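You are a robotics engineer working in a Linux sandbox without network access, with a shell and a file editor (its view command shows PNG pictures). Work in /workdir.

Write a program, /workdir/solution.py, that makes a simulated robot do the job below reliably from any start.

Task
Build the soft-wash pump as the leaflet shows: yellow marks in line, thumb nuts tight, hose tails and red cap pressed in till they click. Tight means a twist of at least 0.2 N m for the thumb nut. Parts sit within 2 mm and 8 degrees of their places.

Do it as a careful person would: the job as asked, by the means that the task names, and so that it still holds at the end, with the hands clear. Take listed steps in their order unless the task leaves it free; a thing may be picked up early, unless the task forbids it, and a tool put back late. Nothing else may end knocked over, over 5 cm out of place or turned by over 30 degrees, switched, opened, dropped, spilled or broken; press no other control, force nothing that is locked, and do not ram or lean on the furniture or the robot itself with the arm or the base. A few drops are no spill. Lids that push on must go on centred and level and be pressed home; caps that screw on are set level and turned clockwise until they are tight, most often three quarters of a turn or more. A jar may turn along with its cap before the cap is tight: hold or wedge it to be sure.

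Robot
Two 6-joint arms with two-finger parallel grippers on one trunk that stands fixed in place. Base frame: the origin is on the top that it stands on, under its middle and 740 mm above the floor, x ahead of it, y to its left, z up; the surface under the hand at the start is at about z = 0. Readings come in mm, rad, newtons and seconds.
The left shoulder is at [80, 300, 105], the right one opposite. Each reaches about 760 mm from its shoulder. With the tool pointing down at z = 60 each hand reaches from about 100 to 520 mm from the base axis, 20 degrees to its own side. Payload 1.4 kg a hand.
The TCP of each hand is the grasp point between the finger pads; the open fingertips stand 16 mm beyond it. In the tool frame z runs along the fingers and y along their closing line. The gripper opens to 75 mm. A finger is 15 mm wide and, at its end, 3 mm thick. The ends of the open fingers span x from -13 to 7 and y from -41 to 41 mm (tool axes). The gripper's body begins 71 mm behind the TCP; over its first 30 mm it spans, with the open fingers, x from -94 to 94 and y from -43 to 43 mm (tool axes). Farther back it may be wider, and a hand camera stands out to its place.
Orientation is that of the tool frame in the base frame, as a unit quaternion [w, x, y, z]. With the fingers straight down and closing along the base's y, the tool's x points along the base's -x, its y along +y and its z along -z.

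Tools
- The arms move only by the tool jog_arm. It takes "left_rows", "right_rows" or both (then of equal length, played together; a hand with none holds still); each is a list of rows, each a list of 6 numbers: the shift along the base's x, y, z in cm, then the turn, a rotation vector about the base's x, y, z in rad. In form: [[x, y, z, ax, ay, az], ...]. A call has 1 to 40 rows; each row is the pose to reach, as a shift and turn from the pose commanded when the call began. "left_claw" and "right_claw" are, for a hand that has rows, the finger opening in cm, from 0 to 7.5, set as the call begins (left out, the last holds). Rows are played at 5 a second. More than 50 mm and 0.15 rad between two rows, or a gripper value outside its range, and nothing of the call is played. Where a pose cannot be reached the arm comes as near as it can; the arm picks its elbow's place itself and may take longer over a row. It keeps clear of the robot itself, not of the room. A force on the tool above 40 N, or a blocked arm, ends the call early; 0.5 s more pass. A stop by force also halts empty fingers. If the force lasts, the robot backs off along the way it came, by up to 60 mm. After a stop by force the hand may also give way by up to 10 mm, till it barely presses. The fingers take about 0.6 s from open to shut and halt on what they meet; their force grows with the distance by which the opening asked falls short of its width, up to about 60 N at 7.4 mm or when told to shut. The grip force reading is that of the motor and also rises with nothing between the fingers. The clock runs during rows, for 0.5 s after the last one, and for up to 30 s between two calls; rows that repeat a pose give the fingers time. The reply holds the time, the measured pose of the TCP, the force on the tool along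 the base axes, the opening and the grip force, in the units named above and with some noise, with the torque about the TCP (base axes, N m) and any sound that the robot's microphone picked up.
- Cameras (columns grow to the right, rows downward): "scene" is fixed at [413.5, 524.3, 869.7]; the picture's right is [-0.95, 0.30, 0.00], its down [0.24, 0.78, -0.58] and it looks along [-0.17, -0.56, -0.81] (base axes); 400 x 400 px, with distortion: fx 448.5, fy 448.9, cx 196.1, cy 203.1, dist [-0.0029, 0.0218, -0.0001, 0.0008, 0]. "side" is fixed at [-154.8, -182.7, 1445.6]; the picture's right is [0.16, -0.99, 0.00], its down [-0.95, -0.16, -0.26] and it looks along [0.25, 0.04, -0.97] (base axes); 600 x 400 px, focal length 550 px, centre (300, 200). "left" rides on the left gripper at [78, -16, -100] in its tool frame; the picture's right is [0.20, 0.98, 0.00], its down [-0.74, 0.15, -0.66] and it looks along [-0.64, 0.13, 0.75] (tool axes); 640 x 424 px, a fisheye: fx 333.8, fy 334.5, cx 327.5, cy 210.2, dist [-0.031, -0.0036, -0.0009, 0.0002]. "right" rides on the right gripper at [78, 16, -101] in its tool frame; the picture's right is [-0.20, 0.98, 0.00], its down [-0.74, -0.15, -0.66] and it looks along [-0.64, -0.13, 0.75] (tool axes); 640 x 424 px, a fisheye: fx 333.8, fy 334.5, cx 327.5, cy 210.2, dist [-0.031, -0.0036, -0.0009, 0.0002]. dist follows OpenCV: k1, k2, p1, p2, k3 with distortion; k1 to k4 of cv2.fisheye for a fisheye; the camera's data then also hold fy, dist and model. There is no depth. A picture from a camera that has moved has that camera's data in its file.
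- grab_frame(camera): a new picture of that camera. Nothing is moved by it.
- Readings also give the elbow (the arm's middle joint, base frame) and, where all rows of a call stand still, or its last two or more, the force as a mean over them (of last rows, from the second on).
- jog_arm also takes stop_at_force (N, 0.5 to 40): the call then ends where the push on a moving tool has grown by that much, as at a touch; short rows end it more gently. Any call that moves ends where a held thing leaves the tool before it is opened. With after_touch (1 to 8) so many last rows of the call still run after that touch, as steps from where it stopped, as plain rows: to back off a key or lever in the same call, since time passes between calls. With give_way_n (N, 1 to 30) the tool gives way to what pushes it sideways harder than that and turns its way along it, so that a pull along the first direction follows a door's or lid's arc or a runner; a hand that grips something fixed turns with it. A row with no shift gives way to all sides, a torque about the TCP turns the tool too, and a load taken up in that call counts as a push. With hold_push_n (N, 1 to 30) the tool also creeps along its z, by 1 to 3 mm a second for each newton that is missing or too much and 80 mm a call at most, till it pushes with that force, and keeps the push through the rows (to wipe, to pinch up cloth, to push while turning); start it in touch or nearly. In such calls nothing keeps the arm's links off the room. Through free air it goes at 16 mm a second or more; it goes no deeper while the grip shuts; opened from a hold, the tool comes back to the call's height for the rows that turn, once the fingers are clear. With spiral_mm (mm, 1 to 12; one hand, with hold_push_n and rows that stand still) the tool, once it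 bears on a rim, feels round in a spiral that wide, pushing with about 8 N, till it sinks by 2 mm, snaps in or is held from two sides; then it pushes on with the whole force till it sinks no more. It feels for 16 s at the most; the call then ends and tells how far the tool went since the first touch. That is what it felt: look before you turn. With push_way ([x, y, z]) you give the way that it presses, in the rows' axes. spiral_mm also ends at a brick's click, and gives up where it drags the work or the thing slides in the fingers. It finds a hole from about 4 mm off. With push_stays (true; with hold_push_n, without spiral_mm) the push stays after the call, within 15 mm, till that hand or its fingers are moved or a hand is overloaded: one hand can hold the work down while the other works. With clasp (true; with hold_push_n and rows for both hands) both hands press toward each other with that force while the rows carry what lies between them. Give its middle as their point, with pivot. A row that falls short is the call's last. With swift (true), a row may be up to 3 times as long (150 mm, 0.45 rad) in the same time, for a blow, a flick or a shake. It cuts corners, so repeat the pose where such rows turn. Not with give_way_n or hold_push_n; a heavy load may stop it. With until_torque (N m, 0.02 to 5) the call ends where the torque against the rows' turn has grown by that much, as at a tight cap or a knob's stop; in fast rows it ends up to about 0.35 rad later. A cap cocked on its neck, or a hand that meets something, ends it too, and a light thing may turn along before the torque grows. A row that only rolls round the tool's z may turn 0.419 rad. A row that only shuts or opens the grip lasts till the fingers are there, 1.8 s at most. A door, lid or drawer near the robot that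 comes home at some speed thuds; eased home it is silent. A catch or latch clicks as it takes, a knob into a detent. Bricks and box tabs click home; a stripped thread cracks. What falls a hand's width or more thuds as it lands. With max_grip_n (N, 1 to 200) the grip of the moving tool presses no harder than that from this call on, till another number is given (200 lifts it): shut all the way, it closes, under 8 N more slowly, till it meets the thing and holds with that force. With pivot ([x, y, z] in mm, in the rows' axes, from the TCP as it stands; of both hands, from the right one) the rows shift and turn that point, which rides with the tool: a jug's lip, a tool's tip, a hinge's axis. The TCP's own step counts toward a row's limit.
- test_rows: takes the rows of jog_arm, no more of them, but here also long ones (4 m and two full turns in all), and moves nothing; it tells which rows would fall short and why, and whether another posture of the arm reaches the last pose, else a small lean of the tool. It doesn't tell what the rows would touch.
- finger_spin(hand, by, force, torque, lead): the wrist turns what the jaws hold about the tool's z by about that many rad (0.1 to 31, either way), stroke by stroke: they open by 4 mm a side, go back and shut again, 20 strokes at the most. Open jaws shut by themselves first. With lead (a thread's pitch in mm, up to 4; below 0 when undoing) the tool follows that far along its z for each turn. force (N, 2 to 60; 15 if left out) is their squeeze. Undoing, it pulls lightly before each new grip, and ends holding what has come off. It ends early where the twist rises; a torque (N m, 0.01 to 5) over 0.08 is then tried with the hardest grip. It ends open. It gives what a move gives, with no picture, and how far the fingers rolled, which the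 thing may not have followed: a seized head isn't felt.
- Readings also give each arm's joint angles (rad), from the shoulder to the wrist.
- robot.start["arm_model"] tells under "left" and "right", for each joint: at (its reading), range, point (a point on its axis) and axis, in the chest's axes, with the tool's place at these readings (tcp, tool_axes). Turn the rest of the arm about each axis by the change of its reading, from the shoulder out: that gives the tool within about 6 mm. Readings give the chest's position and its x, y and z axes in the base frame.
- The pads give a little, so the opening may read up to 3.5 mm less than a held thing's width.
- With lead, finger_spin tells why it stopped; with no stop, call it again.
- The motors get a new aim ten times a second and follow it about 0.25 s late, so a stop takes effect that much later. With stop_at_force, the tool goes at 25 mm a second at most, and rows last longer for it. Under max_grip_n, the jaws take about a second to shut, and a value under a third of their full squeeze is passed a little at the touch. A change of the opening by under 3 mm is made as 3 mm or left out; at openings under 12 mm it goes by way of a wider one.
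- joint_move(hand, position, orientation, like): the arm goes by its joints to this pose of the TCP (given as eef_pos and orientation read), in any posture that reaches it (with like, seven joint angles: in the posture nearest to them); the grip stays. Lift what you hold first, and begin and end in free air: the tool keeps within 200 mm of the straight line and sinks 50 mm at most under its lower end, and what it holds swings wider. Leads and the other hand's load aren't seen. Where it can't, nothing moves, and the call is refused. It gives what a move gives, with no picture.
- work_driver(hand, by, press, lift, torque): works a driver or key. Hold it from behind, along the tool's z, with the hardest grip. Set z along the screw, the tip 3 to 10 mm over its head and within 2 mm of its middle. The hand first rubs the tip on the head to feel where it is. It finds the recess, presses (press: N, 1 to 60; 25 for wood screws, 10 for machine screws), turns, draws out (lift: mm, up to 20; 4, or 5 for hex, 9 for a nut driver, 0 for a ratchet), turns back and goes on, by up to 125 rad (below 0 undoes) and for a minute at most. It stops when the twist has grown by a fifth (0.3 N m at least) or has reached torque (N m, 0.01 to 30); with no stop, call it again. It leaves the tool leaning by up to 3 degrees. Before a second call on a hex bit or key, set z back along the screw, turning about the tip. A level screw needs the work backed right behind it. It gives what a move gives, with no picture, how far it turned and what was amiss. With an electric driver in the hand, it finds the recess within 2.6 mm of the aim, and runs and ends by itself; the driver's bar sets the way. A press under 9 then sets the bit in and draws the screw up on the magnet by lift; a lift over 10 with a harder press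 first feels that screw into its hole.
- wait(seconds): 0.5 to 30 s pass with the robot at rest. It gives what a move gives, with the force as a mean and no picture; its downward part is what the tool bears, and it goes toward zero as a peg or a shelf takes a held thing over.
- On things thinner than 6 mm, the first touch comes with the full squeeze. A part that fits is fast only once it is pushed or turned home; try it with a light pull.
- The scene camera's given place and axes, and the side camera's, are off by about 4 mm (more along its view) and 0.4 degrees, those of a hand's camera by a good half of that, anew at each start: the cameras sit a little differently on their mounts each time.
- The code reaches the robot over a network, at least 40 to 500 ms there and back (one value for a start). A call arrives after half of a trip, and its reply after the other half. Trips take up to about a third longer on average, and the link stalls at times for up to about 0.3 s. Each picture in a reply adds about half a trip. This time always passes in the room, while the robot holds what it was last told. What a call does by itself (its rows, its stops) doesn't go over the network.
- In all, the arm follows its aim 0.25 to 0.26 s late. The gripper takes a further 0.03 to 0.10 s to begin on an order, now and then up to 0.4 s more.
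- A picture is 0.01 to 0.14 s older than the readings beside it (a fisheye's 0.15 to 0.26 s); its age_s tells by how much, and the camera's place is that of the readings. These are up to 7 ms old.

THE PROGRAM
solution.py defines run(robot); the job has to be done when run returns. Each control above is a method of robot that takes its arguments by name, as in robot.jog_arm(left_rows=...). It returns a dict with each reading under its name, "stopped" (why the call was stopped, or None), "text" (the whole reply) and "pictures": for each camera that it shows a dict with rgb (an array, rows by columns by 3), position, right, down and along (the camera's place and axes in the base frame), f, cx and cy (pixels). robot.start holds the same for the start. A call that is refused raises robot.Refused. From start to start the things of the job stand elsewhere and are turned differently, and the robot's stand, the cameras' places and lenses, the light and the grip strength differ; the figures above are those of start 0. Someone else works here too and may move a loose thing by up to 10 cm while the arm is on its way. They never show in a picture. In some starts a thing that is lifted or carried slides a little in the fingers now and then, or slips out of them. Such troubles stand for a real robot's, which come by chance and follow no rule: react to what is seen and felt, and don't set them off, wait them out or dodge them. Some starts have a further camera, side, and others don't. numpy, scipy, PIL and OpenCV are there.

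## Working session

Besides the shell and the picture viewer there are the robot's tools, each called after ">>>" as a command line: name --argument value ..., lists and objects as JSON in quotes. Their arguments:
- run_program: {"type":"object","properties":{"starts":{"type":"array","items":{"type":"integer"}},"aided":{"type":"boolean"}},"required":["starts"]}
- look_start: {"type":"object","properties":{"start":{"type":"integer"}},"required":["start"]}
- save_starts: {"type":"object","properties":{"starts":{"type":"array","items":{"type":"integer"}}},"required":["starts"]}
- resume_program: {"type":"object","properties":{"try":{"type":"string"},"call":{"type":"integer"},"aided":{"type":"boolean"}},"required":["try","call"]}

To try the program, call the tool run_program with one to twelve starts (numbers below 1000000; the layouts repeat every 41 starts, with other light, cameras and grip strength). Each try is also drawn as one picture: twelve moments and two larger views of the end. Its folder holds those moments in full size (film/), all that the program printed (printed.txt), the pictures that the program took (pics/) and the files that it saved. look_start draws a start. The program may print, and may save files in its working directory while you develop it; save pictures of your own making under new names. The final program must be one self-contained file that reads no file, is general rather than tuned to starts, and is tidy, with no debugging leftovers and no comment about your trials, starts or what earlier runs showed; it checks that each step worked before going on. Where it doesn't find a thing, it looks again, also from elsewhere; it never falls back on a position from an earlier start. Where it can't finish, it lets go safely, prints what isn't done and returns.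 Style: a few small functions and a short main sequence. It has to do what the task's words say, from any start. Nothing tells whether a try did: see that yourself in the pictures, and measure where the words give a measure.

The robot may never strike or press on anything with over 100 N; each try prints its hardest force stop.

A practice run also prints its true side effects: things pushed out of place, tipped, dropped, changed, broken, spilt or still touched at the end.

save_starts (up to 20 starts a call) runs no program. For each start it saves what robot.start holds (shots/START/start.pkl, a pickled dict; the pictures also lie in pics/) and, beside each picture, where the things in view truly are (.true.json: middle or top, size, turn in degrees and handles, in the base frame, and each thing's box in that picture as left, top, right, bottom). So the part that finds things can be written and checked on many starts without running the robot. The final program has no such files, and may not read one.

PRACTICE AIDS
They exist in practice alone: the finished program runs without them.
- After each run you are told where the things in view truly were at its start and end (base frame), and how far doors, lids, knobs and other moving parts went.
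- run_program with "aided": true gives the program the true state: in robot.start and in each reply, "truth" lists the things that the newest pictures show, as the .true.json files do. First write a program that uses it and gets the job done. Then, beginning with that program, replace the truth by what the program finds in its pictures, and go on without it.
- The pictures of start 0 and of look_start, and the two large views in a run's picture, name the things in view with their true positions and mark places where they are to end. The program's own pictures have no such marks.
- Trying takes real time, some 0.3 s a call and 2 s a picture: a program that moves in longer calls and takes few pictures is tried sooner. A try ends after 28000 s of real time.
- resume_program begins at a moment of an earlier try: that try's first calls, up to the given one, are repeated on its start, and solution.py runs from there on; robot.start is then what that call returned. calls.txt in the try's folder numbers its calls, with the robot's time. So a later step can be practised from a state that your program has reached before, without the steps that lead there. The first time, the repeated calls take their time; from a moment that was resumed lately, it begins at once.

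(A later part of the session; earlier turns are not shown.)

```bash
cd /workdir && cat src/f_scene.py src/g_moves.py src/h_calibration.py | grep -v "^\s*note("
```

```text
# ---------------------------------------------------------------- the bench

# What is fixed to the bench, measured from the point of its top that lies under the motor.
FLANGE, RACK_TOP, FAR = 102.0, 15.0, 2000.0
MAT_GRACE = 2.5  # the fingertips may brush the mat
MAT = Block((-400, -600, -FAR), (370, 600, FAR))
RACK = Block((-65, -312, -FAR), (85, -120, RACK_TOP))
STAND = Block((-61, -61, -FAR), (61, 61, 9))
POST = Block((-42, -42, -FAR), (42, 42, FLANGE - 10))
WALLS = [Block((-FAR, -FAR, -FAR), (FAR, -610, FAR)), Block((375, -FAR, -FAR), (FAR, FAR, FAR)),
         Block((-FAR, 680, -FAR), (FAR, FAR, 320))]
# The leaflet, from the middle of its lower edge, and the room in which it stands.
LEAFLET = Block((0, -210, -FAR), (195, 210, 272), ((-0.906, 0, 0.423), (0, 0, 0)))
LEAFLET_ROOM = Block((120, -300, -FAR), (FAR, 300, 290), ((-0.906, 0, 0.423), (120, 0, 0)))
# The robot's own mast, and the foot of an arm.
MAST = Shape(stack((FAR, 52)))
ARM_POST = Shape(stack((130, 48)))
ARM_PLATE = Block((-38, -102, -FAR), (38, 102, 6))


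class Thing:
    def __init__(self, kind, frame):
        self.kind, self.frame, self.shape = kind, frame, SHAPES[kind]
        self.body = [(self.shape, np.eye(4))]
        self.width = None
        self.sightings = []

    @property
    def middle(self):
        return apply(self.frame, UP * self.shape.height / 2)


class Scene:
    """What is known of the bench: the motor, the parts that are built on it and those that lie about."""

    def __init__(self, robot):
        self.robot = robot
        self.arms = [Arm(robot, name) for name in HANDS]
        self.motor = self.leaflet = None
        self.built = [(SHAPES["motor"], np.eye(4))]
        self.done = 0
        self.loose, self.last_seen, self.vain = [], None, []
        self.landmarks = []
        self.dice = np.random.default_rng(1)

    def other(self, arm):
        return self.arms[arm is self.arms[0]]

    def ground(self):
        return standing(self.motor.frame[:3, 3] * (1, 1, 0), heading(self.motor.frame[:3, 0]))

    def pump(self):
        return [(shape, self.motor.frame @ at) for shape, at in self.built]

    def trays(self):
        """The low, flat furniture that parts can lie on."""
        return [(RACK, self.ground())] + [(ARM_PLATE, pose(None, arm.chain.base)) for arm in self.arms]

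    def uprights(self):
        robot = [(MAST, np.eye(4))] + [(ARM_POST, pose(None, arm.chain.base)) for arm in self.arms]
        leaflet = (LEAFLET_ROOM, self.ground()) if self.leaflet is None else (LEAFLET, self.ground() @ self.leaflet)
        return [(block, self.ground()) for block in (POST, *WALLS)] + robot + [leaflet]

    def furniture(self):
        return self.trays() + self.uprights() + [(STAND, self.ground())]

    def level(self, place):
        """The height of the bench, or of the tray that lies there."""
        over = [block.offsets[2] for block, frame in self.trays() if block.distance(apply(inv(frame), place * (1, 1, 0))) < 0]
        return max(over, default=0.0)

    def bodies(self, skip=None):
        return self.pump() + [(thing.shape, thing.frame) for thing in self.loose if thing is not skip]

    def crowds(self, thing):
        """Whether the thing would lie inside one that is known."""
        return any(shape.distance(apply(inv(frame), thing.middle)) < 3 for shape, frame in self.bodies())

    def failures(self, thing):
        """The tool poses at which a part that lay about here was not got."""
        return [tool for tool in self.vain if np.linalg.norm(tool[:3, 3] - thing.middle) < thing.shape.radius + 25]

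    def gaps(self, points, radii, bodies, enough=40.0, floor=True):
        """How far each ball is from the bench, its furniture and the bodies."""
        flat, radii = points.reshape(-1, 3), np.broadcast_to(radii, points.shape[:-1]).ravel()
        least = np.minimum(flat[:, 2] + MAT_GRACE if floor else FAR, radii + enough)
        low, high = flat.min(0), flat.max(0)
        for shape, frame in self.furniture() + bodies:
            near = slice(None)
            if isinstance(shape, Shape) and shape is not MAST:
                size = np.hypot(shape.radius, shape.height) + enough
                if np.linalg.norm(frame[:3, 3] - frame[:3, 3].clip(low, high)) > size + radii.max():
                    continue
                near = ((flat - frame[:3, 3]) ** 2).sum(1) < (size + radii) ** 2
            least[near] = np.minimum(least[near], shape.distance(apply(inv(frame), flat[near])))
        return (least - radii).reshape(points.shape[:-1])

    def clearance(self, arm, angles, gap, bodies=None, load=None, others=None):
        """For each posture, how far the arm and its load (balls in the tool's axes) keep from everything."""
        points, radii = arm.balls(angles, gap, load)
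        radii = radii + np.where(radii > 13, 6, 0)
        least = self.gaps(points, radii, self.bodies() if bodies is None else bodies).min(-1)
        few = (radii > 13) | (np.arange(len(radii)) % 14 == 0)
        points, radii = points[:, few], radii[few]
        centres, sizes = self.other(arm).keep_out(others)
        near = np.linalg.norm(centres - centres.clip(points.min((0, 1)), points.max((0, 1))), axis=1) < sizes + 90
        for centre, size in zip(centres[near], sizes[near]):
            least = np.minimum(least, (np.linalg.norm(points - centre, axis=-1) - radii).min(-1) - size)
        places = arm.chain.joints(angles)[1]
        for share in np.linspace(0, 0.8, 5):
            upper = places[:, 1:2] + share * (places[:, 2:3] - places[:, 1:2])
            least = np.minimum(least, (np.linalg.norm(points - upper, axis=-1) - radii)[:, :-6].min(-1) - 45)
        wrist_out = ((places[:, 4] - arm.chain.base) * spins(2, angles[:, 0])[..., 0]).sum(1)
        return np.minimum(least, wrist_out - 40)

    def in_sight(self, eye, points, bodies=()):
        return ~hidden(eye, points, self.furniture() + list(bodies))


def hidden(eye, points, bodies, skin=0.0):
    out = np.zeros(len(points), bool)
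    for shape, frame in bodies:
        out |= shape.hides(apply(inv(frame), eye), apply(inv(frame), points), skin)
    return out


# ---------------------------------------------------------------- moving about

TUCKED = np.array([0.0, -0.1, 1.3, 1.4, 0.0, 0.0])


class Trouble(Exception):
    """A step that did not work."""


def way_is_free(scene, arm, stops):
    """Whether the arm keeps well clear on its way, and no nearer at the ends than it has to."""
    path = np.vstack([stops[0]] + [arm.stretch(a, b, 0.45) for a, b in zip(stops, stops[1:])])
    clear = scene.clearance(arm, path, arm.gap, load=arm.load())
    run = np.r_[0, np.cumsum(np.linalg.norm(np.diff(arm.tool(path)[:, :3, 3], axis=0), axis=1))]
    wanted = np.minimum(clear[0] + 0.1 * run, clear[-1] + 0.1 * (run[-1] - run)) - 4
    return (clear >= np.minimum(wanted, 20)).all()


def lifted(scene, arm, angles):
    """The posture raised straight up till the arm is well clear, as far as its joints allow."""
    frames = np.array([shifted(arm.tool(angles), UP * height) for height in range(12, 90, 12)])
    postures = np.vstack([angles, arm.within_limits(arm.solve(frames))])
    clear = scene.clearance(arm, postures, arm.gap, load=arm.load())
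    clear[np.logical_or.accumulate(clear < clear[0] - 3)] = -FAR
    return postures[np.argmax(clear.clip(None, 28))]


def route(scene, arm, start, goal):
    """Stops on a free way to the goal: straight, or grown from both ends by postures nearer to the tucked one."""
    if way_is_free(scene, arm, [start, goal]):
        return [start, goal]
    ways = [[start]], [[goal]]
    for attempt in range(2, 300):
        mine, others = ways[attempt % 2], ways[1 - attempt % 2]
        way = mine[scene.dice.integers(len(mine))] if attempt > 20 else mine[0]
        share = scene.dice.uniform(0, 1, 6) if attempt > 20 else min(1.0, 0.125 * attempt) * scene.dice.uniform(0.5, 1)
        noise = scene.dice.normal(0, min(0.3, 0.01 * max(0, attempt - 8)), 6)
        way = way + [arm.within_limits(way[-1] + share * (TUCKED - way[-1]) * (0.3 * (attempt > 20), 1, 1, 1, 0.5, 0) + noise)]
        if scene.clearance(arm, way[-1][None], arm.gap, load=arm.load())[0] > 20 and way_is_free(scene, arm, way):
            mine.append(way)
            for other in sorted(others, key=lambda other: np.linalg.norm(other[-1] - way[-1]))[:3]:
                if way_is_free(scene, arm, way + other[::-1]):
                    return (way + other[::-1])[::-1 if attempt % 2 else 1]
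    return None


def travel(scene, arm, goal):
    """Lifts the hand clear, takes it over the goal and lowers it there; without these lifts if they can't be made."""
    for attempt in range(4):
        if arm.away_from(arm.tool(arm.aim)) > 12:
            arm.sweep(lifted(scene, arm, arm.aim))
            arm.settle()
        start = arm.aim if attempt % 2 else lifted(scene, arm, arm.aim)
        stops = route(scene, arm, start, goal if attempt > 1 else lifted(scene, arm, goal))
        if stops is not None and arm.sweep(*stops, goal):
            return
    raise Trouble(f"the {arm.name} arm found no free way")


def park(scene, arm):
    """Tucks the arm in and swings it as far out of the way as the room allows."""
    if arm.home is None:
        postures = TUCKED + np.outer(np.linspace(0.8, 0, 5) * arm.side, np.eye(6)[0])
        arm.home = postures[np.argmax(scene.clearance(arm, postures, 75).clip(None, 25))]
    if np.abs(arm.home - arm.aim).max() > 0.1:
        travel(scene, arm, arm.home)


def take_turn(scene, arm, gap=None):
    """Parks the other arm, lifts this one clear and opens its fingers to the gap."""
    park(scene, scene.other(arm))
    arm.sweep(lifted(scene, arm, arm.aim))
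    if gap is not None:
        arm.grip(gap, rows=3)


def view_postures(scene, arm, target, distance, rise=(0.7, 1.4), count=5000, most=150):
    """Free postures from which the hand's camera has the target in the clear part of its picture."""
    draw = scene.dice.uniform
    ray = spins(2, draw(-np.pi, np.pi, count)) @ spins(1, np.pi / 2 + draw(*rise, count))
    aside = spins(0, draw(-0.44, -0.3, count)) @ spins(1, draw(-0.3, 0.3, count))
    frames = np.tile(np.eye(4), (count, 1, 1))
    frames[:, :3, :3] = ray @ spins(2, draw(-np.pi, np.pi, count)) @ aside
    frames[:, :3, 3] = target - ray[:, :, 2] * draw(*distance, (count, 1))
    angles = arm.solve(frames @ inv(arm.lens()))
    angles = angles[arm.chain.room(angles) > 0.1][:most]
    if len(angles):
        angles = angles[scene.clearance(arm, angles, arm.gap, load=arm.load()) > 20]
    return angles


def look(scene, arm):
    shot = arm.shot()
    shot.others = scene.other(arm).angles
    return shot


def look_from(scene, arm, angles):
    travel(scene, arm, angles)
    arm.settle(0.015, 6)
    return look(scene, arm)


# ---------------------------------------------------------------- finding the motor, and the arms' errors

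class Sighting:
    """A thing's pose in a camera's axes, with weights for its errors."""

    def __init__(self, shot, fit):
        self.arm, self.angles = shot.arm, shot.angles
        self.seen = inv(shot.frame) @ fit.frame
        doubt = np.linalg.inv(fit.information + np.diag([1e-4] * 3 + [1.0] * 3)) + np.diag([0.36] * 3 + [2e-5] * 3)
        self.weights = np.linalg.cholesky(np.linalg.inv(doubt)).T


def calibrate(scene):
    """Fits both arms' errors, and where the landmarks stand on the level bench, to all sightings."""
    marks, size = scene.landmarks, len(Arm.SPREAD)
    frames = np.array([mark.frame for mark in marks])
    groups = []
    for arm in scene.arms:
        mine = [(k, s) for k, mark in enumerate(marks) for s in mark.sightings if s.arm is arm]
        groups.append([np.array(column) for column in zip(*[(k, s.angles, s.seen, s.weights) for k, s in mine])])

    def placed(values):
        moves, out = values[2 * size:].reshape(-1, 3), frames.copy()
        out[:, :2, 3] += moves[:, :2]
        out[:, :3, :3] = spins(2, moves[:, 2]) @ frames[:, :3, :3]
        return out

    def misses(values):
        where, out = placed(values), [(values - usual) / spread]
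        for arm, errors, group in zip(scene.arms, values[:2 * size].reshape(2, -1), groups):
            if group:
                index, angles, seen, weights = group
                found = arm.tool(angles, errors) @ arm.lens(errors) @ seen
                turn = rotvec(found[:, :3, :3] @ where[index, :3, :3].transpose(0, 2, 1))
                miss = (weights @ np.c_[found[:, :3, 3] - where[index, :3, 3], turn][..., None])[..., 0]
                out.append((miss / (1 + (miss ** 2).sum(1, keepdims=True) / 16) ** 0.25).ravel())
        return np.concatenate(out)

    spread = np.r_[Arm.SPREAD, Arm.SPREAD, np.tile([100, 100, 0.5], len(marks))]
    usual = np.r_[Arm.USUAL, Arm.USUAL, np.zeros(3 * len(marks))]
    start = np.r_[scene.arms[0].errors, scene.arms[1].errors, np.zeros(3 * len(marks))]
    best = least_squares(misses, start, x_scale=spread, max_nfev=8, ftol=1e-4).x
    for arm, errors in zip(scene.arms, best[:2 * size].reshape(2, -1)):
        arm.errors = errors
    for mark, frame in zip(marks, placed(best)):
        mark.frame = frame


def spot_pump(scene, shot, frame, reach):
    """The pump's pose in one picture, if it is near the frame."""
    found, _ = search_edges(shot, scene.built, frame, reach, slack=5)
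    fit = fit_edges([shot], scene.built, found, [10, 10, 10, 0.1, 0.1, 0.1], (8, 8, 6, 4, 3, 2, 2))
    return fit if fit.share > 0.62 and fit.count > 250 else None


def find_motor(scene):
    """Looks along the middle of the bench, with both arms kept on their inner sides."""
    for arm in scene.arms:
        arm.grip(0, rows=1)
        arm.sweep(TUCKED)
    for shoulder, arm in itertools.product((-0.1, 0.1, -0.3), scene.arms):
        for swing in (0.1, -0.25, -0.6):
            arm.sweep(np.array([swing * arm.side, shoulder, 1.4 - shoulder, 1.4, 0.6 * arm.side, -1.8 * arm.side]))
            shot = arm.shot()
            guesses = [standing((x, y, FLANGE)) for x in (300, 360, 420) for y in range(-300, 301, 60)]
            fits = [spot_pump(scene, shot, guess, 45) for guess in guesses if shot.shows(shot.project(guess[:3, 3]))[0]]
            fit = max(filter(None, fits), key=lambda fit: fit.share, default=None)
            if fit and fit.share > 0.72:
                scene.motor = Thing("motor", standing((*fit.frame[:2, 3], FLANGE), heading(fit.frame[:3, 0])))
                scene.motor.sightings.append(Sighting(shot, fit))
                scene.landmarks.append(scene.motor)
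                return calibrate(scene)
        arm.sweep(TUCKED)
    raise Trouble("the motor was not found")


def learn_errors(scene, arm, wanted=9):
    """Looks at the motor from postures that differ as much as they can."""
    take_turn(scene, arm)
    used = [sighting.angles for sighting in scene.motor.sightings[1:] if sighting.arm is arm]
    for attempt in range(2 * wanted):
        if len(used) >= wanted:
            break
        near = max(230, 330 - 15 * attempt) if len(used) < 2 else 230
        postures = view_postures(scene, arm, scene.motor.middle, (near, near + 100), (0.5, 1.3))
        if not len(postures):
            continue
        apart = np.linalg.norm((postures[:, None] - np.array(used or [arm.aim])) * (1, 1, 1, 1, 1, 0.5), axis=2).min(1)
        shot = look_from(scene, arm, postures[apart.argmax() if used else apart.argmin()])
        fit = spot_pump(scene, shot, scene.motor.frame, 45 if len(used) < 3 else 15)
        if fit:
            used.append(shot.angles)
            scene.motor.sightings.append(Sighting(shot, fit))
            calibrate(scene)
    if len(used) < 4:
        raise Trouble(f"the {arm.name} camera did not see the motor well")
```

```bash
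cd /workdir && cat src/i_colour.py src/j_identify.py src/k_survey.py | grep -v "^\s*note("
```

```text
# ---------------------------------------------------------------- hues

# Logarithms of red to green and of blue to green, less those of the mat.
TINTS = [("mat", 0, 0), ("mat", -0.05, -0.05), ("grey", 0.22, 0.2), ("grey", 0.24, 0.08), ("green", -0.36, -0.28),
         ("blue", -0.12, 0.5), ("brass", 0.3, -0.26), ("brass", 0.15, -0.38), ("orange", 0.8, -0.42), ("red", 0.72, 0.1)]
HUES = {name: k for k, name in enumerate(["mat", "tray", "red", "orange", "brass", "green", "blue", "grey"])}
GLARE = {"brass": "grey", "orange": "brass"}
UNKNOWN = -1


def worth_of(hue):
    """How much a pixel of each hue, or of none, speaks for a face of this hue."""
    worth = np.full(len(HUES) + 1, 0.2, np.float32)
    worth[[HUES["mat"], HUES["tray"], UNKNOWN, HUES[GLARE.get(hue, hue)], HUES[hue]]] = -1, -0.4, 0, 0.7, 1
    return worth


WORTH = np.array([worth_of(hue) for hue in HUES])


def uneven(light, face, size):
    """The pixels that edges set off from the plain face about them, leaving out its dark holes."""
    def morphed(image, how, width):
        return cv2.morphologyEx(image.astype(np.float32), how, cv2.getStructuringElement(cv2.MORPH_ELLIPSE, (int(width) | 1,) * 2))

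    steep = morphed(cv2.blur(light, (2, 2)), cv2.MORPH_GRADIENT, 3)
    dark = morphed(light < np.median(light[face]) - 0.7, cv2.MORPH_OPEN, 0.35 * size)
    edges = face & (steep > 2 * np.median(steep[face]) + 0.04) & (morphed(dark, cv2.MORPH_DILATE, 0.35 * size + 5) == 0)
    return morphed(morphed(edges, cv2.MORPH_CLOSE, 0.7 * size), cv2.MORPH_OPEN, 0.35 * size) > 0


def read_hues(scene, shot):
    """Gives each pixel its hue. Pixels on the furniture or on the robot get none, but for parts in front of them."""
    rows, columns = shot.masked.shape
    pixels = np.stack(np.meshgrid(np.arange(1.5, columns, 4), np.arange(1.5, rows, 4)), -1)
    eye, flat = shot.frame[:3, 3], pixels.reshape(-1, 2)
    ground, rays = shot.on_level(flat, 0), shot.rays(flat)

    def spread(mask):
        return cv2.resize(mask.reshape(pixels.shape[:2]).astype(np.float32), (columns, rows)) > 0.3

    blind = hidden(eye, ground, scene.uprights() + scene.pump(), -4) | (MAT.distance(apply(inv(scene.ground()), ground)) > 0)
    for arm in scene.arms:
        centres, radii = arm.balls(shot.angles if arm is shot.arm else shot.others, 75)
        keep = slice(-4, None) if arm is shot.arm else radii > 7
        away = centres[keep] - eye
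        blind |= (rays @ away.T > np.sqrt(np.maximum((away ** 2).sum(1) - (radii[keep] + 5) ** 2, 0))).any(1)
    blind = spread(blind) | shot.masked
    blind[np.hypot(*(np.moveaxis(np.mgrid[:rows, :columns][::-1], 0, -1) - shot.centre).T).T > 0.97 * shot.focal[0]] = True
    stand = spread(hidden(eye, ground, [(STAND, scene.ground())], -4))
    trays = spread(hidden(eye, ground, scene.trays(), -4))
    logs = np.log(shot.rgb + 4)
    mat = ~(blind | stand | trays | spread(hidden(eye, ground, scene.bodies(), -4)))
    if mat.sum() > 8000:
        shot.arm.mat_colour = np.median(logs[mat][::7], 0)
    logs -= shot.arm.mat_colour
    red, blue = logs[..., 0] - logs[..., 1], logs[..., 2] - logs[..., 1]
    nearest = np.argmin([(red - a) ** 2 + (blue - b) ** 2 for _, a, b in TINTS], 0)
    hues = np.array([HUES[name] for name, _, _ in TINTS], np.int16)[nearest]
    shot.tints = hues.copy()
    light = logs.mean(2)
    size = int(13 * max(1, 260 / eye[2]))
    around = cv2.morphologyEx(cv2.morphologyEx(light, cv2.MORPH_CLOSE, np.ones((size,) * 2)), cv2.MORPH_OPEN, np.ones((3 * size,) * 2))
    dull = light < np.maximum(around, np.median(light[trays & ~blind]) if (trays & ~blind).any() else -FAR) + 0.25
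    rack = spread(RACK.distance(apply(inv(scene.ground()), shot.on_level(flat, RACK_TOP) * (1, 1, 0))) < -7)
    if (rack & ~blind).any():
        dull &= ~uneven(light, rack & ~blind, size)
    hues[(trays & dull & (hues == HUES["grey"])) | (stand & np.isin(hues, (HUES["grey"], HUES["blue"])))] = HUES["tray"]
    hues[blind] = UNKNOWN
    shot.hues = hues


class TopView:
    """The share of each hue over a square of the bench, as the shots show it."""

    CELL = 3.0

    def __init__(self, shots, middle, reach, height=12.0, tints=False):
        steps = np.arange(-reach, reach + 1, self.CELL)
        self.places = np.stack(np.meshgrid(steps + middle[0], steps + middle[1], [height], indexing="ij"), -1)[:, :, 0]
        self.votes = np.zeros((len(HUES),) + self.places.shape[:2], np.float32)
        flat = self.places.reshape(-1, 3)
        for shot in shots:
            pixels = shot.project(flat).reshape(self.places.shape[:2] + (2,)).astype(np.float32)
            labels = (shot.tints if tints else shot.hues).astype(np.float32)
            labels[shot.masked] = UNKNOWN
            hues = cv2.remap(labels, pixels, None, cv2.INTER_NEAREST, borderValue=UNKNOWN)
            away = shot.frame[:3, 3] - self.places
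            weight = np.clip((unit(away)[..., 2] - 0.42) * 4, 0, 1) * (np.linalg.norm(away, axis=2) < 640)
            self.votes += (hues == np.arange(len(HUES))[:, None, None]) * weight
        self.seen = self.votes.sum(0) - 0.6 * self.votes[HUES["tray"]]

    def share(self, hues, outer, inner=-1.0):
        """The share of the hues on a ring about each cell."""
        steps = np.arange(-int(outer / self.CELL), int(outer / self.CELL) + 1) * self.CELL
        radius = np.hypot(*np.meshgrid(steps, steps))
        band = ((radius <= outer) & (radius > inner)).astype(np.float32)
        part, whole = (cv2.filter2D(cells, -1, band / band.sum()) for cells in (self.votes[np.unique(hues)].sum(0), self.seen))
        return part / np.maximum(whole, 0.5)

    def near(self, place, radius):
        return np.linalg.norm(self.places[..., :2] - place[:2], axis=2) < radius

    def peak(self, scores):
        best = np.unravel_index(scores.argmax(), scores.shape)
        return self.places[best], scores[best]


def find_leaflet(scene, shots):
    """Fits the leaflet's lower edge and corners to where the mat ends."""
    view = TopView(shots, apply(scene.ground(), (200, 0, 0)), 360, height=0.0, tints=True)
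    mat = cv2.blur(np.minimum(view.votes[HUES["mat"]] / np.maximum(0.4 * view.seen, 0.3), 1), (3, 3))
    along, back = np.linspace(-200, 200, 21), np.linspace(6, 40, 5)
    inner = np.array([(7, y, 0) for y in along] + [(x, y, 0) for x in back for y in (-203, 203)])
    outer = np.array([(-7, y, 0) for y in along] + [(x, y, 0) for x in back for y in (-217, 217)])

    def score(frames):
        cells = [(np.einsum("nij,kj->nki", frames[:, :2, :3], points) + frames[:, None, :2, 3] - view.places[0, 0, :2])
                 / view.CELL for points in (outer, inner)]
        return np.subtract(*(cv2.remap(mat, c[..., ::-1].astype(np.float32), None, cv2.INTER_LINEAR).mean(1) for c in cells))

    shifts = np.array([standing((x, y, 0)) for x in range(100, 230, 3) for y in range(-99, 100, 3)])
    frames = [shifts @ standing((0, 0, 0), yaw) for yaw in np.arange(-0.12, 0.121, 0.01)]
    scores = np.array([score(scene.ground() @ some) for some in frames])
    best = np.unravel_index(scores.argmax(), scores.shape)
    scene.leaflet = frames[best[0]][best[1]] if scores[best] > 0.4 else None
    return scores[best]


# ---------------------------------------------------------------- telling the parts and their poses

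RESTING = [6, 6, 2.5, 0.02, 0.02, 0.3]
ALONE = np.eye(4)


def coat_of(kind):
    """The part's body as its hues divide it, and the hue of each of its solids."""
    shape, hues = COATS.get(kind) or (SHAPES[kind], [KINDS[kind].hue] * len(SHAPES[kind].solids))
    return shape, [HUES[hue] for hue in hues]


def hues_of(kind):
    """The hues that speak for the part."""
    return np.flatnonzero((WORTH[[hue for hue in coat_of(kind)[1] if hue]] > 0.5).any(0))


def silhouette(shot, frame, shape, values, ends=None):
    """The corner of the patch of a picture that the body covers, and the patch with the values of its solids.

    The ends that face the camera may have values of their own.
    """
    circle = np.array([polar(1, a) for a in np.linspace(0, 2 * np.pi, 16, endpoint=False)])
    rims = apply(frame, [[(x, y, z) + r * circle for z in (low, high)] for x, y, low, high, r in shape.solids])
    pixels = shot.project(rims.reshape(-1, 3)).reshape(*rims.shape[:3], 2)
    away = np.linalg.norm(rims.mean(2) - shot.frame[:3, 3], axis=2)
    corner = np.floor(pixels.min((0, 1, 2))).astype(int) - 3
    mask = np.zeros(np.ceil(pixels.max((0, 1, 2)) - corner + 4).astype(int)[::-1], np.uint8)
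    fine = ((pixels - corner) * 8).round().astype(np.int32)
    for k in np.argsort(-away.mean(1)):
        cv2.fillConvexPoly(mask, cv2.convexHull(fine[k].reshape(-1, 2)), values[k], shift=3)
        if ends:
            cv2.fillConvexPoly(mask, fine[k, away[k].argmin()], ends[k], shift=3)
    return corner, mask


def patch(image, corner, size, outside=0):
    return cv2.warpAffine(image, np.c_[np.eye(2), -corner], tuple(int(n) for n in size), flags=cv2.INTER_NEAREST,
                          borderValue=outside)


def explain(shots, thing):
    """Takes the pixels that a known thing covers out of the shots' hues."""
    for shot in shots:
        corner, mask = silhouette(shot, thing.frame, thing.shape, [1] * len(thing.shape.solids))
        shot.hues[patch(cv2.dilate(mask, np.ones((7, 7))), -corner, shot.hues.shape[::-1]) > 0] = UNKNOWN


def slide_over(shots, kind, frame, reach):
    """The frame shifted over the bench to where the part covers most of its hues, and that area."""
    steps = np.arange(-reach, reach + 0.1, 1.5)
    shifts = np.stack(np.meshgrid(steps, steps, [0.0]), -1)[:, :, 0]
    middle, total = apply(frame, UP * SHAPES[kind].height / 2), 0
    for shot in shots:
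        corner, mask = silhouette(shot, frame, *coat_of(kind))
        moves = (shot.project(middle + shifts.reshape(-1, 3)) - shot.project(middle)).reshape(shifts.shape[:2] + (2,))
        pad = int(np.abs(moves).max()) + 2
        hues = patch(shot.hues, corner - pad, np.array(mask.shape[::-1]) + 2 * pad, UNKNOWN)
        areas = sum(cv2.matchTemplate(WORTH[hue][hues], (mask == hue).astype(np.float32), cv2.TM_CCORR)
                    for hue in set(coat_of(kind)[1]) if hue)
        pixel = np.linalg.norm(middle - shot.frame[:3, 3]) / shot.focal[0]
        total = total + cv2.remap(cv2.dilate(areas, np.ones((3, 3))) + areas, (moves + pad).astype(np.float32), None,
                                  cv2.INTER_LINEAR) * pixel ** 2 / 2
    return shifted(frame, shifts[np.unravel_index(total.argmax(), total.shape)]), total.max() / len(shots)


def fill(shot, kind, frame):
    """The share of the part's known pixels that have the right hue."""
    corner, mask = silhouette(shot, frame, *coat_of(kind))
    inside = patch(shot.hues, corner, mask.shape[::-1], UNKNOWN)[mask > 0]
    return (WORTH[mask[mask > 0], inside] > 0.5).sum() / max((inside != UNKNOWN).sum(), 0.3 * len(inside), 1)


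def mottle(shot, thing, reach=9):
    """The share of the variance of the colours on and about a part of two steps that its faces leave unexplained."""
    corner, mask = silhouette(shot, thing.frame, thing.shape, [1, 2], [3, 4])
    mask[(mask == 0) & (cv2.dilate(mask, np.ones((7, 7))) > 0)] = 5
    logs = np.log(patch(shot.rgb, corner - reach, np.array(mask.shape[::-1]) + 2 * reach) + 8)
    logs -= logs.mean((0, 1))

    def scatter(region):
        sums = [cv2.matchTemplate(image, region.astype(np.float32), cv2.TM_CCORR) for image in (*cv2.split(logs), (logs ** 2).sum(2))]
        return sums[3] - (np.array(sums[:3]) ** 2).sum(0) / region.sum()

    return (sum(scatter(mask == face) for face in np.unique(mask)[1:]) / scatter(mask > 0)).min()


def fit_resting(shots, kind, frame, others=()):
    """Fits the body in each shot alone, as their poses differ a little; gives the fits and their mean frame."""
    bodies = [(SHAPES[kind], ALONE)]
    fits = []
    for shot in shots:
        start = search_edges(shot, bodies, frame, 5, others, 1)[0]
        fits.append(fit_edges([shot], bodies, start, RESTING, (4, 3, 2, 2), others, frame))
    weights = np.array([(fit.share ** 2 * fit.count + 1e-6) / np.linalg.norm(frame[:3, 3] - shot.frame[:3, 3]) ** 2
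                        for shot, fit in zip(shots, fits)])
    step = np.average([between(frame, fit.frame) for fit in fits], 0, weights)
    return fits, twisted(frame, step * (1, 1, 0, 0, 0, 1))


def best_shots(shots, place, count=3):
    """The nearest shots that have the place in plain view."""
    def plain(shot):
        pixels = shot.project(place + np.r_[np.eye(3), -np.eye(3)] * 6)
        return shot.shows(pixels).all() and (shot.hues[tuple(pixels.round().astype(int).T[::-1])] != UNKNOWN).sum() > 3

    good = filter(plain, shots)
    return sorted(good, key=lambda shot: np.linalg.norm(shot.frame[:3, 3] - place))[:count]


def rest_poses(scene, kind, place):
    """For each way in which the part can rest at the place, its poses. In the rack it may stand in a hole."""
    shape = SHAPES[kind]
    for level in sorted({scene.level(place + polar(12, angle)) for angle in range(6)}):
        for tilt in KINDS[kind].rests:
            yaws = np.arange(16) * np.pi / 8 if 0 < tilt < FLIPPED else [0]
            yield [shape.resting(tilt, yaw, np.r_[place[:2], level]) for yaw in yaws]
        if level == RACK_TOP and len(shape.solids) > 1:
            yield [shape.resting(0, 0, np.r_[place[:2], level - min(shape.solids[0, 3], 11)])]


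def judged(shots, kind, frame, others):
    """The part fitted near the frame, with how well it explains the edges and hues of the shots."""
    fits, frame = fit_resting(shots, kind, frame, others)
    thing = Thing(kind, frame)
    thing.edges = np.mean([fit.share for fit in fits])
    thing.fill = np.mean([fill(shot, kind, fit.frame) for shot, fit in zip(shots, fits)])
    thing.merit = thing.edges - max(0, abs(thing.fill - KINDS[kind].share) - 0.15)
    return thing


def small_part(scene, shots, kinds, hue, place, others, expected=None):
    """Of the small parts of these kinds and this hue, in all their resting poses, the likeliest at the place."""
    guesses, count = [], 12 if expected is None else 30
    for kind in (kind for kind in kinds if kind not in PLATES and HUES[hue] in hues_of(kind)):
        for rank, frames in enumerate(rest_poses(scene, kind, place)):
            slid = sorted((slide_over(shots, kind, frame, 15) for frame in frames), key=lambda pair: -pair[1])
            guesses += [(kind, frame, area, 0.08 * (rank == 0) - 0.15 * (hue != KINDS[kind].hue)) for frame, area in slid[:count // 3]]
    guesses = [(judged(shots, kind, frame, others), area, bonus)
               for kind, frame, area, bonus in sorted(guesses, key=lambda guess: -guess[2])[:count]]
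    if expected is not None:
        thing = judged(shots, expected.kind, expected.frame, others)
        area = slide_over(shots, thing.kind, thing.frame, 3)[1]
        guesses.append((thing, area, 0.02 + 0.08 * (abs(lean(thing.frame) - KINDS[thing.kind].rests[0]) < 0.1)))
    most = max(100, *(area for _, area, _ in guesses))
    return max(guesses, key=lambda guess: guess[0].merit + 0.8 * guess[1] / most + guess[2])[0]


def right_way_up(shots, thing, others):
    """The standing piston on its stem or on its head, as the shades of its faces tell; its outline hardly does."""
    foot = thing.middle - UP * thing.shape.height / 2
    ways = [judged(shots, thing.kind, thing.shape.resting(tilt, 0, foot), others) for tilt in (0, FLIPPED)]
    upright, flipped = (np.mean([np.log(mottle(shot, way)) for shot in shots]) for way in ways)
    return ways[bool(flipped < upright - 0.1)]


def turn_plate(shots, kind, frame, others):
    """The plate near the frame, turned so that its holes and bosses lie on those of the shots."""
    yaws = np.arange(0, 2 * np.pi if kind == "cover" else THIRD, np.pi / 45)
    scores = np.zeros(len(yaws))
    for shot, fit in zip(shots, fit_resting(shots, kind, frame, others)[0]):
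        for k, yaw in enumerate(yaws):
            _, pixels, normals = shot.outline([(SHAPES[kind], fit.frame @ standing((0, 0, 0), yaw))], others)
            if len(pixels):
                offsets, strengths = shot.nearest_edges(pixels, normals, 2)
                scores[k] += np.mean(strengths / (strengths + 4) * np.exp(-offsets ** 2 / 2))
    return judged(shots, kind, frame @ standing((0, 0, 0), yaws[scores.argmax()]), others)


def plate_place(shots, kind, middle, reach):
    """Where the top view looks most like this plate, and how much."""
    view, hues = TopView(shots, middle, reach, SHAPES[kind].solids[0, 3]), hues_of(kind)
    inside = view.share(HUES["mat"], 15) if kind == "housing" else view.share(hues, 34)
    return view.peak(view.share(hues, 50, 37) * inside.clip(None, 0.7) / 0.7)


def hue_peaks(shots, kinds, middle, reach):
    """The places in the top view where a hue of the small parts of these kinds gathers, with that hue."""
    view = TopView(shots, middle, reach)
    for hue in (hue for hue in HUES if any(HUES[hue] in hues_of(kind) for kind in kinds if kind not in PLATES)):
        scores = view.share(HUES[hue], 16 if hue == "red" else 7)
        for _ in range(16):
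            place, score = view.peak(scores)
            if score < (0.22 if hue == "red" else 0.35):
                break
            scores[view.near(place, 14)] = 0
            if TopView(shots, place, 6).votes[HUES[hue]].mean() > 0.15 or hue == "red":
                yield hue, place


def read_unexplained(scene, shots, skip=None):
    """Gives the shots the hues of all that is not known."""
    for shot in shots:
        read_hues(scene, shot.placed())
    for thing in scene.loose:
        if thing is not skip:
            explain(shots, thing)


def take_stock(scene, shots, middle=(300, 0), reach=690):
    """Adds the missing parts that the shots show within reach of the middle."""
    def accept(thing):
        filled = thing.fill / KINDS[thing.kind].share
        plain = thing.edges > 0.42 and filled > 0.5 and thing.edges + filled > 1.12
        behind_arm = thing.middle[0] < 30 and abs(thing.middle[1]) > 190
        if plain and not behind_arm and not scene.crowds(thing):
            scene.loose.append(thing)
            explain(shots, thing)

    read_unexplained(scene, shots)
    kinds = missing(scene)
    for kind in (kind for kind in kinds if kind in PLATES):
        place, score = plate_place(shots, kind, middle, reach)
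        near = best_shots(shots, place)
        if score > 0.55 and near:
            frame = slide_over(near, kind, standing(place * (1, 1, 0)), 15)[0]
            accept(turn_plate(near, kind, frame, scene.bodies()))
    for hue, place in hue_peaks(shots, kinds, middle, reach):
        if best_shots(shots, place):
            accept(small_part(scene, best_shots(shots, place), kinds, hue, place, scene.bodies()))


# ---------------------------------------------------------------- finding the parts

def survey(scene, arm, spots, times=2, most=7):
    """Pictures from high up that together show each of the spots so many times."""
    take_turn(scene, arm, 0)
    draw, count = scene.dice.uniform, 400
    flip = scene.dice.choice((-1, 1), count)
    postures = np.c_[draw(-1, 1.7, count) * arm.side, draw(-0.3, 0.5, count), draw(1.1, 1.8, count),
                     draw(1.2, 1.42, count), flip * draw(0.3, 0.9, count), -flip * draw(1.2, 1.9, count)]
    postures = postures[scene.clearance(arm, postures, 0) > 30]
    lens, covers = arm.shot(), []
    for lens.frame in arm.tool(postures) @ arm.lens():
        away = lens.frame[:3, 3] - spots
        near = (np.linalg.norm(away, axis=1) < 540) & (unit(away)[:, 2] > 0.6)
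        covers.append(near & lens.shows(lens.project(spots)) & scene.in_sight(lens.frame[:3, 3], spots, scene.pump()))
    covers, needed, chosen = np.array(covers), np.full(len(spots), float(times)), []
    while len(chosen) < most:
        gain = covers @ needed.clip(0) ** 2 * [all(np.abs(q - postures[k]).max() > 0.25 for k in chosen) for q in postures]
        if gain.max() < 1:
            break
        chosen.append(gain.argmax())
        needed -= covers[chosen[-1]]
    shots = []
    for angles in sorted(postures[chosen], key=lambda q: (q[5] > 0, q[0] * q[5])):
        with contextlib.suppress(Trouble):
            shots.append(look_from(scene, arm, angles))
    return shots


def spots_of(scene, arm):
    """Points on the mat that this arm is the nearer one to, and reaches."""
    spots = np.array([(x, y, 12.0) for x in range(-45, 680, 45) for y in range(-760, 761, 45)])
    keep = (spots[:, 1] * arm.side > -30) & (np.linalg.norm(spots - arm.chain.base, axis=1) < 640)
    keep &= MAT.distance(apply(inv(scene.ground()), spots)) < -60
    return spots[keep & (scene.gaps(spots + 6 * UP, 0.0, []) > 0)]


def surplus(scene, kind):
    """How many more parts of this kind are known than the pump needs."""
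    return sum(shape is SHAPES[kind] for shape, _ in scene.bodies()) - sum(seat.kind == kind for seat in STEPS)


def missing(scene):
    return [kind for kind in KINDS if surplus(scene, kind) < 0]


def look_over_bench(scene):
    """Finds the leaflet and the parts in pictures of the whole bench."""
    shots = [shot for arm in scene.arms[::-1] for shot in survey(scene, arm, spots_of(scene, arm))]
    if scene.leaflet is None:
        read_unexplained(scene, shots)
        find_leaflet(scene, shots)
    take_stock(scene, shots)


def look_around(scene, place):
    """Finds the parts near a place."""
    spots = np.array([(x, y, 12.0) for x in range(-120, 121, 30) for y in range(-120, 121, 30)]) + place * (1, 1, 0)
    arm = min(scene.arms, key=lambda arm: np.linalg.norm(place - arm.chain.base))
    shots = survey(scene, arm, spots, 2, 4)
    take_stock(scene, shots, place, 150)


def seek(scene, kind):
    """A loose part of this kind. What is missing is looked for where it was last seen, then everywhere."""
    if scene.last_seen is not None:
        look_around(scene, scene.last_seen)
        scene.last_seen = None
        if missing(scene):
            look_over_bench(scene)
    for attempt in range(3):
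        things = [thing for thing in scene.loose if thing.kind == kind]
        if things:
            return min(things, key=lambda thing: (len(scene.failures(thing)), scene.level(thing.middle)))
        scene.loose = [] if attempt else [thing for thing in scene.loose if surplus(scene, thing.kind) <= 0]
        look_over_bench(scene)
    raise Trouble(f"no {kind} was found")
```

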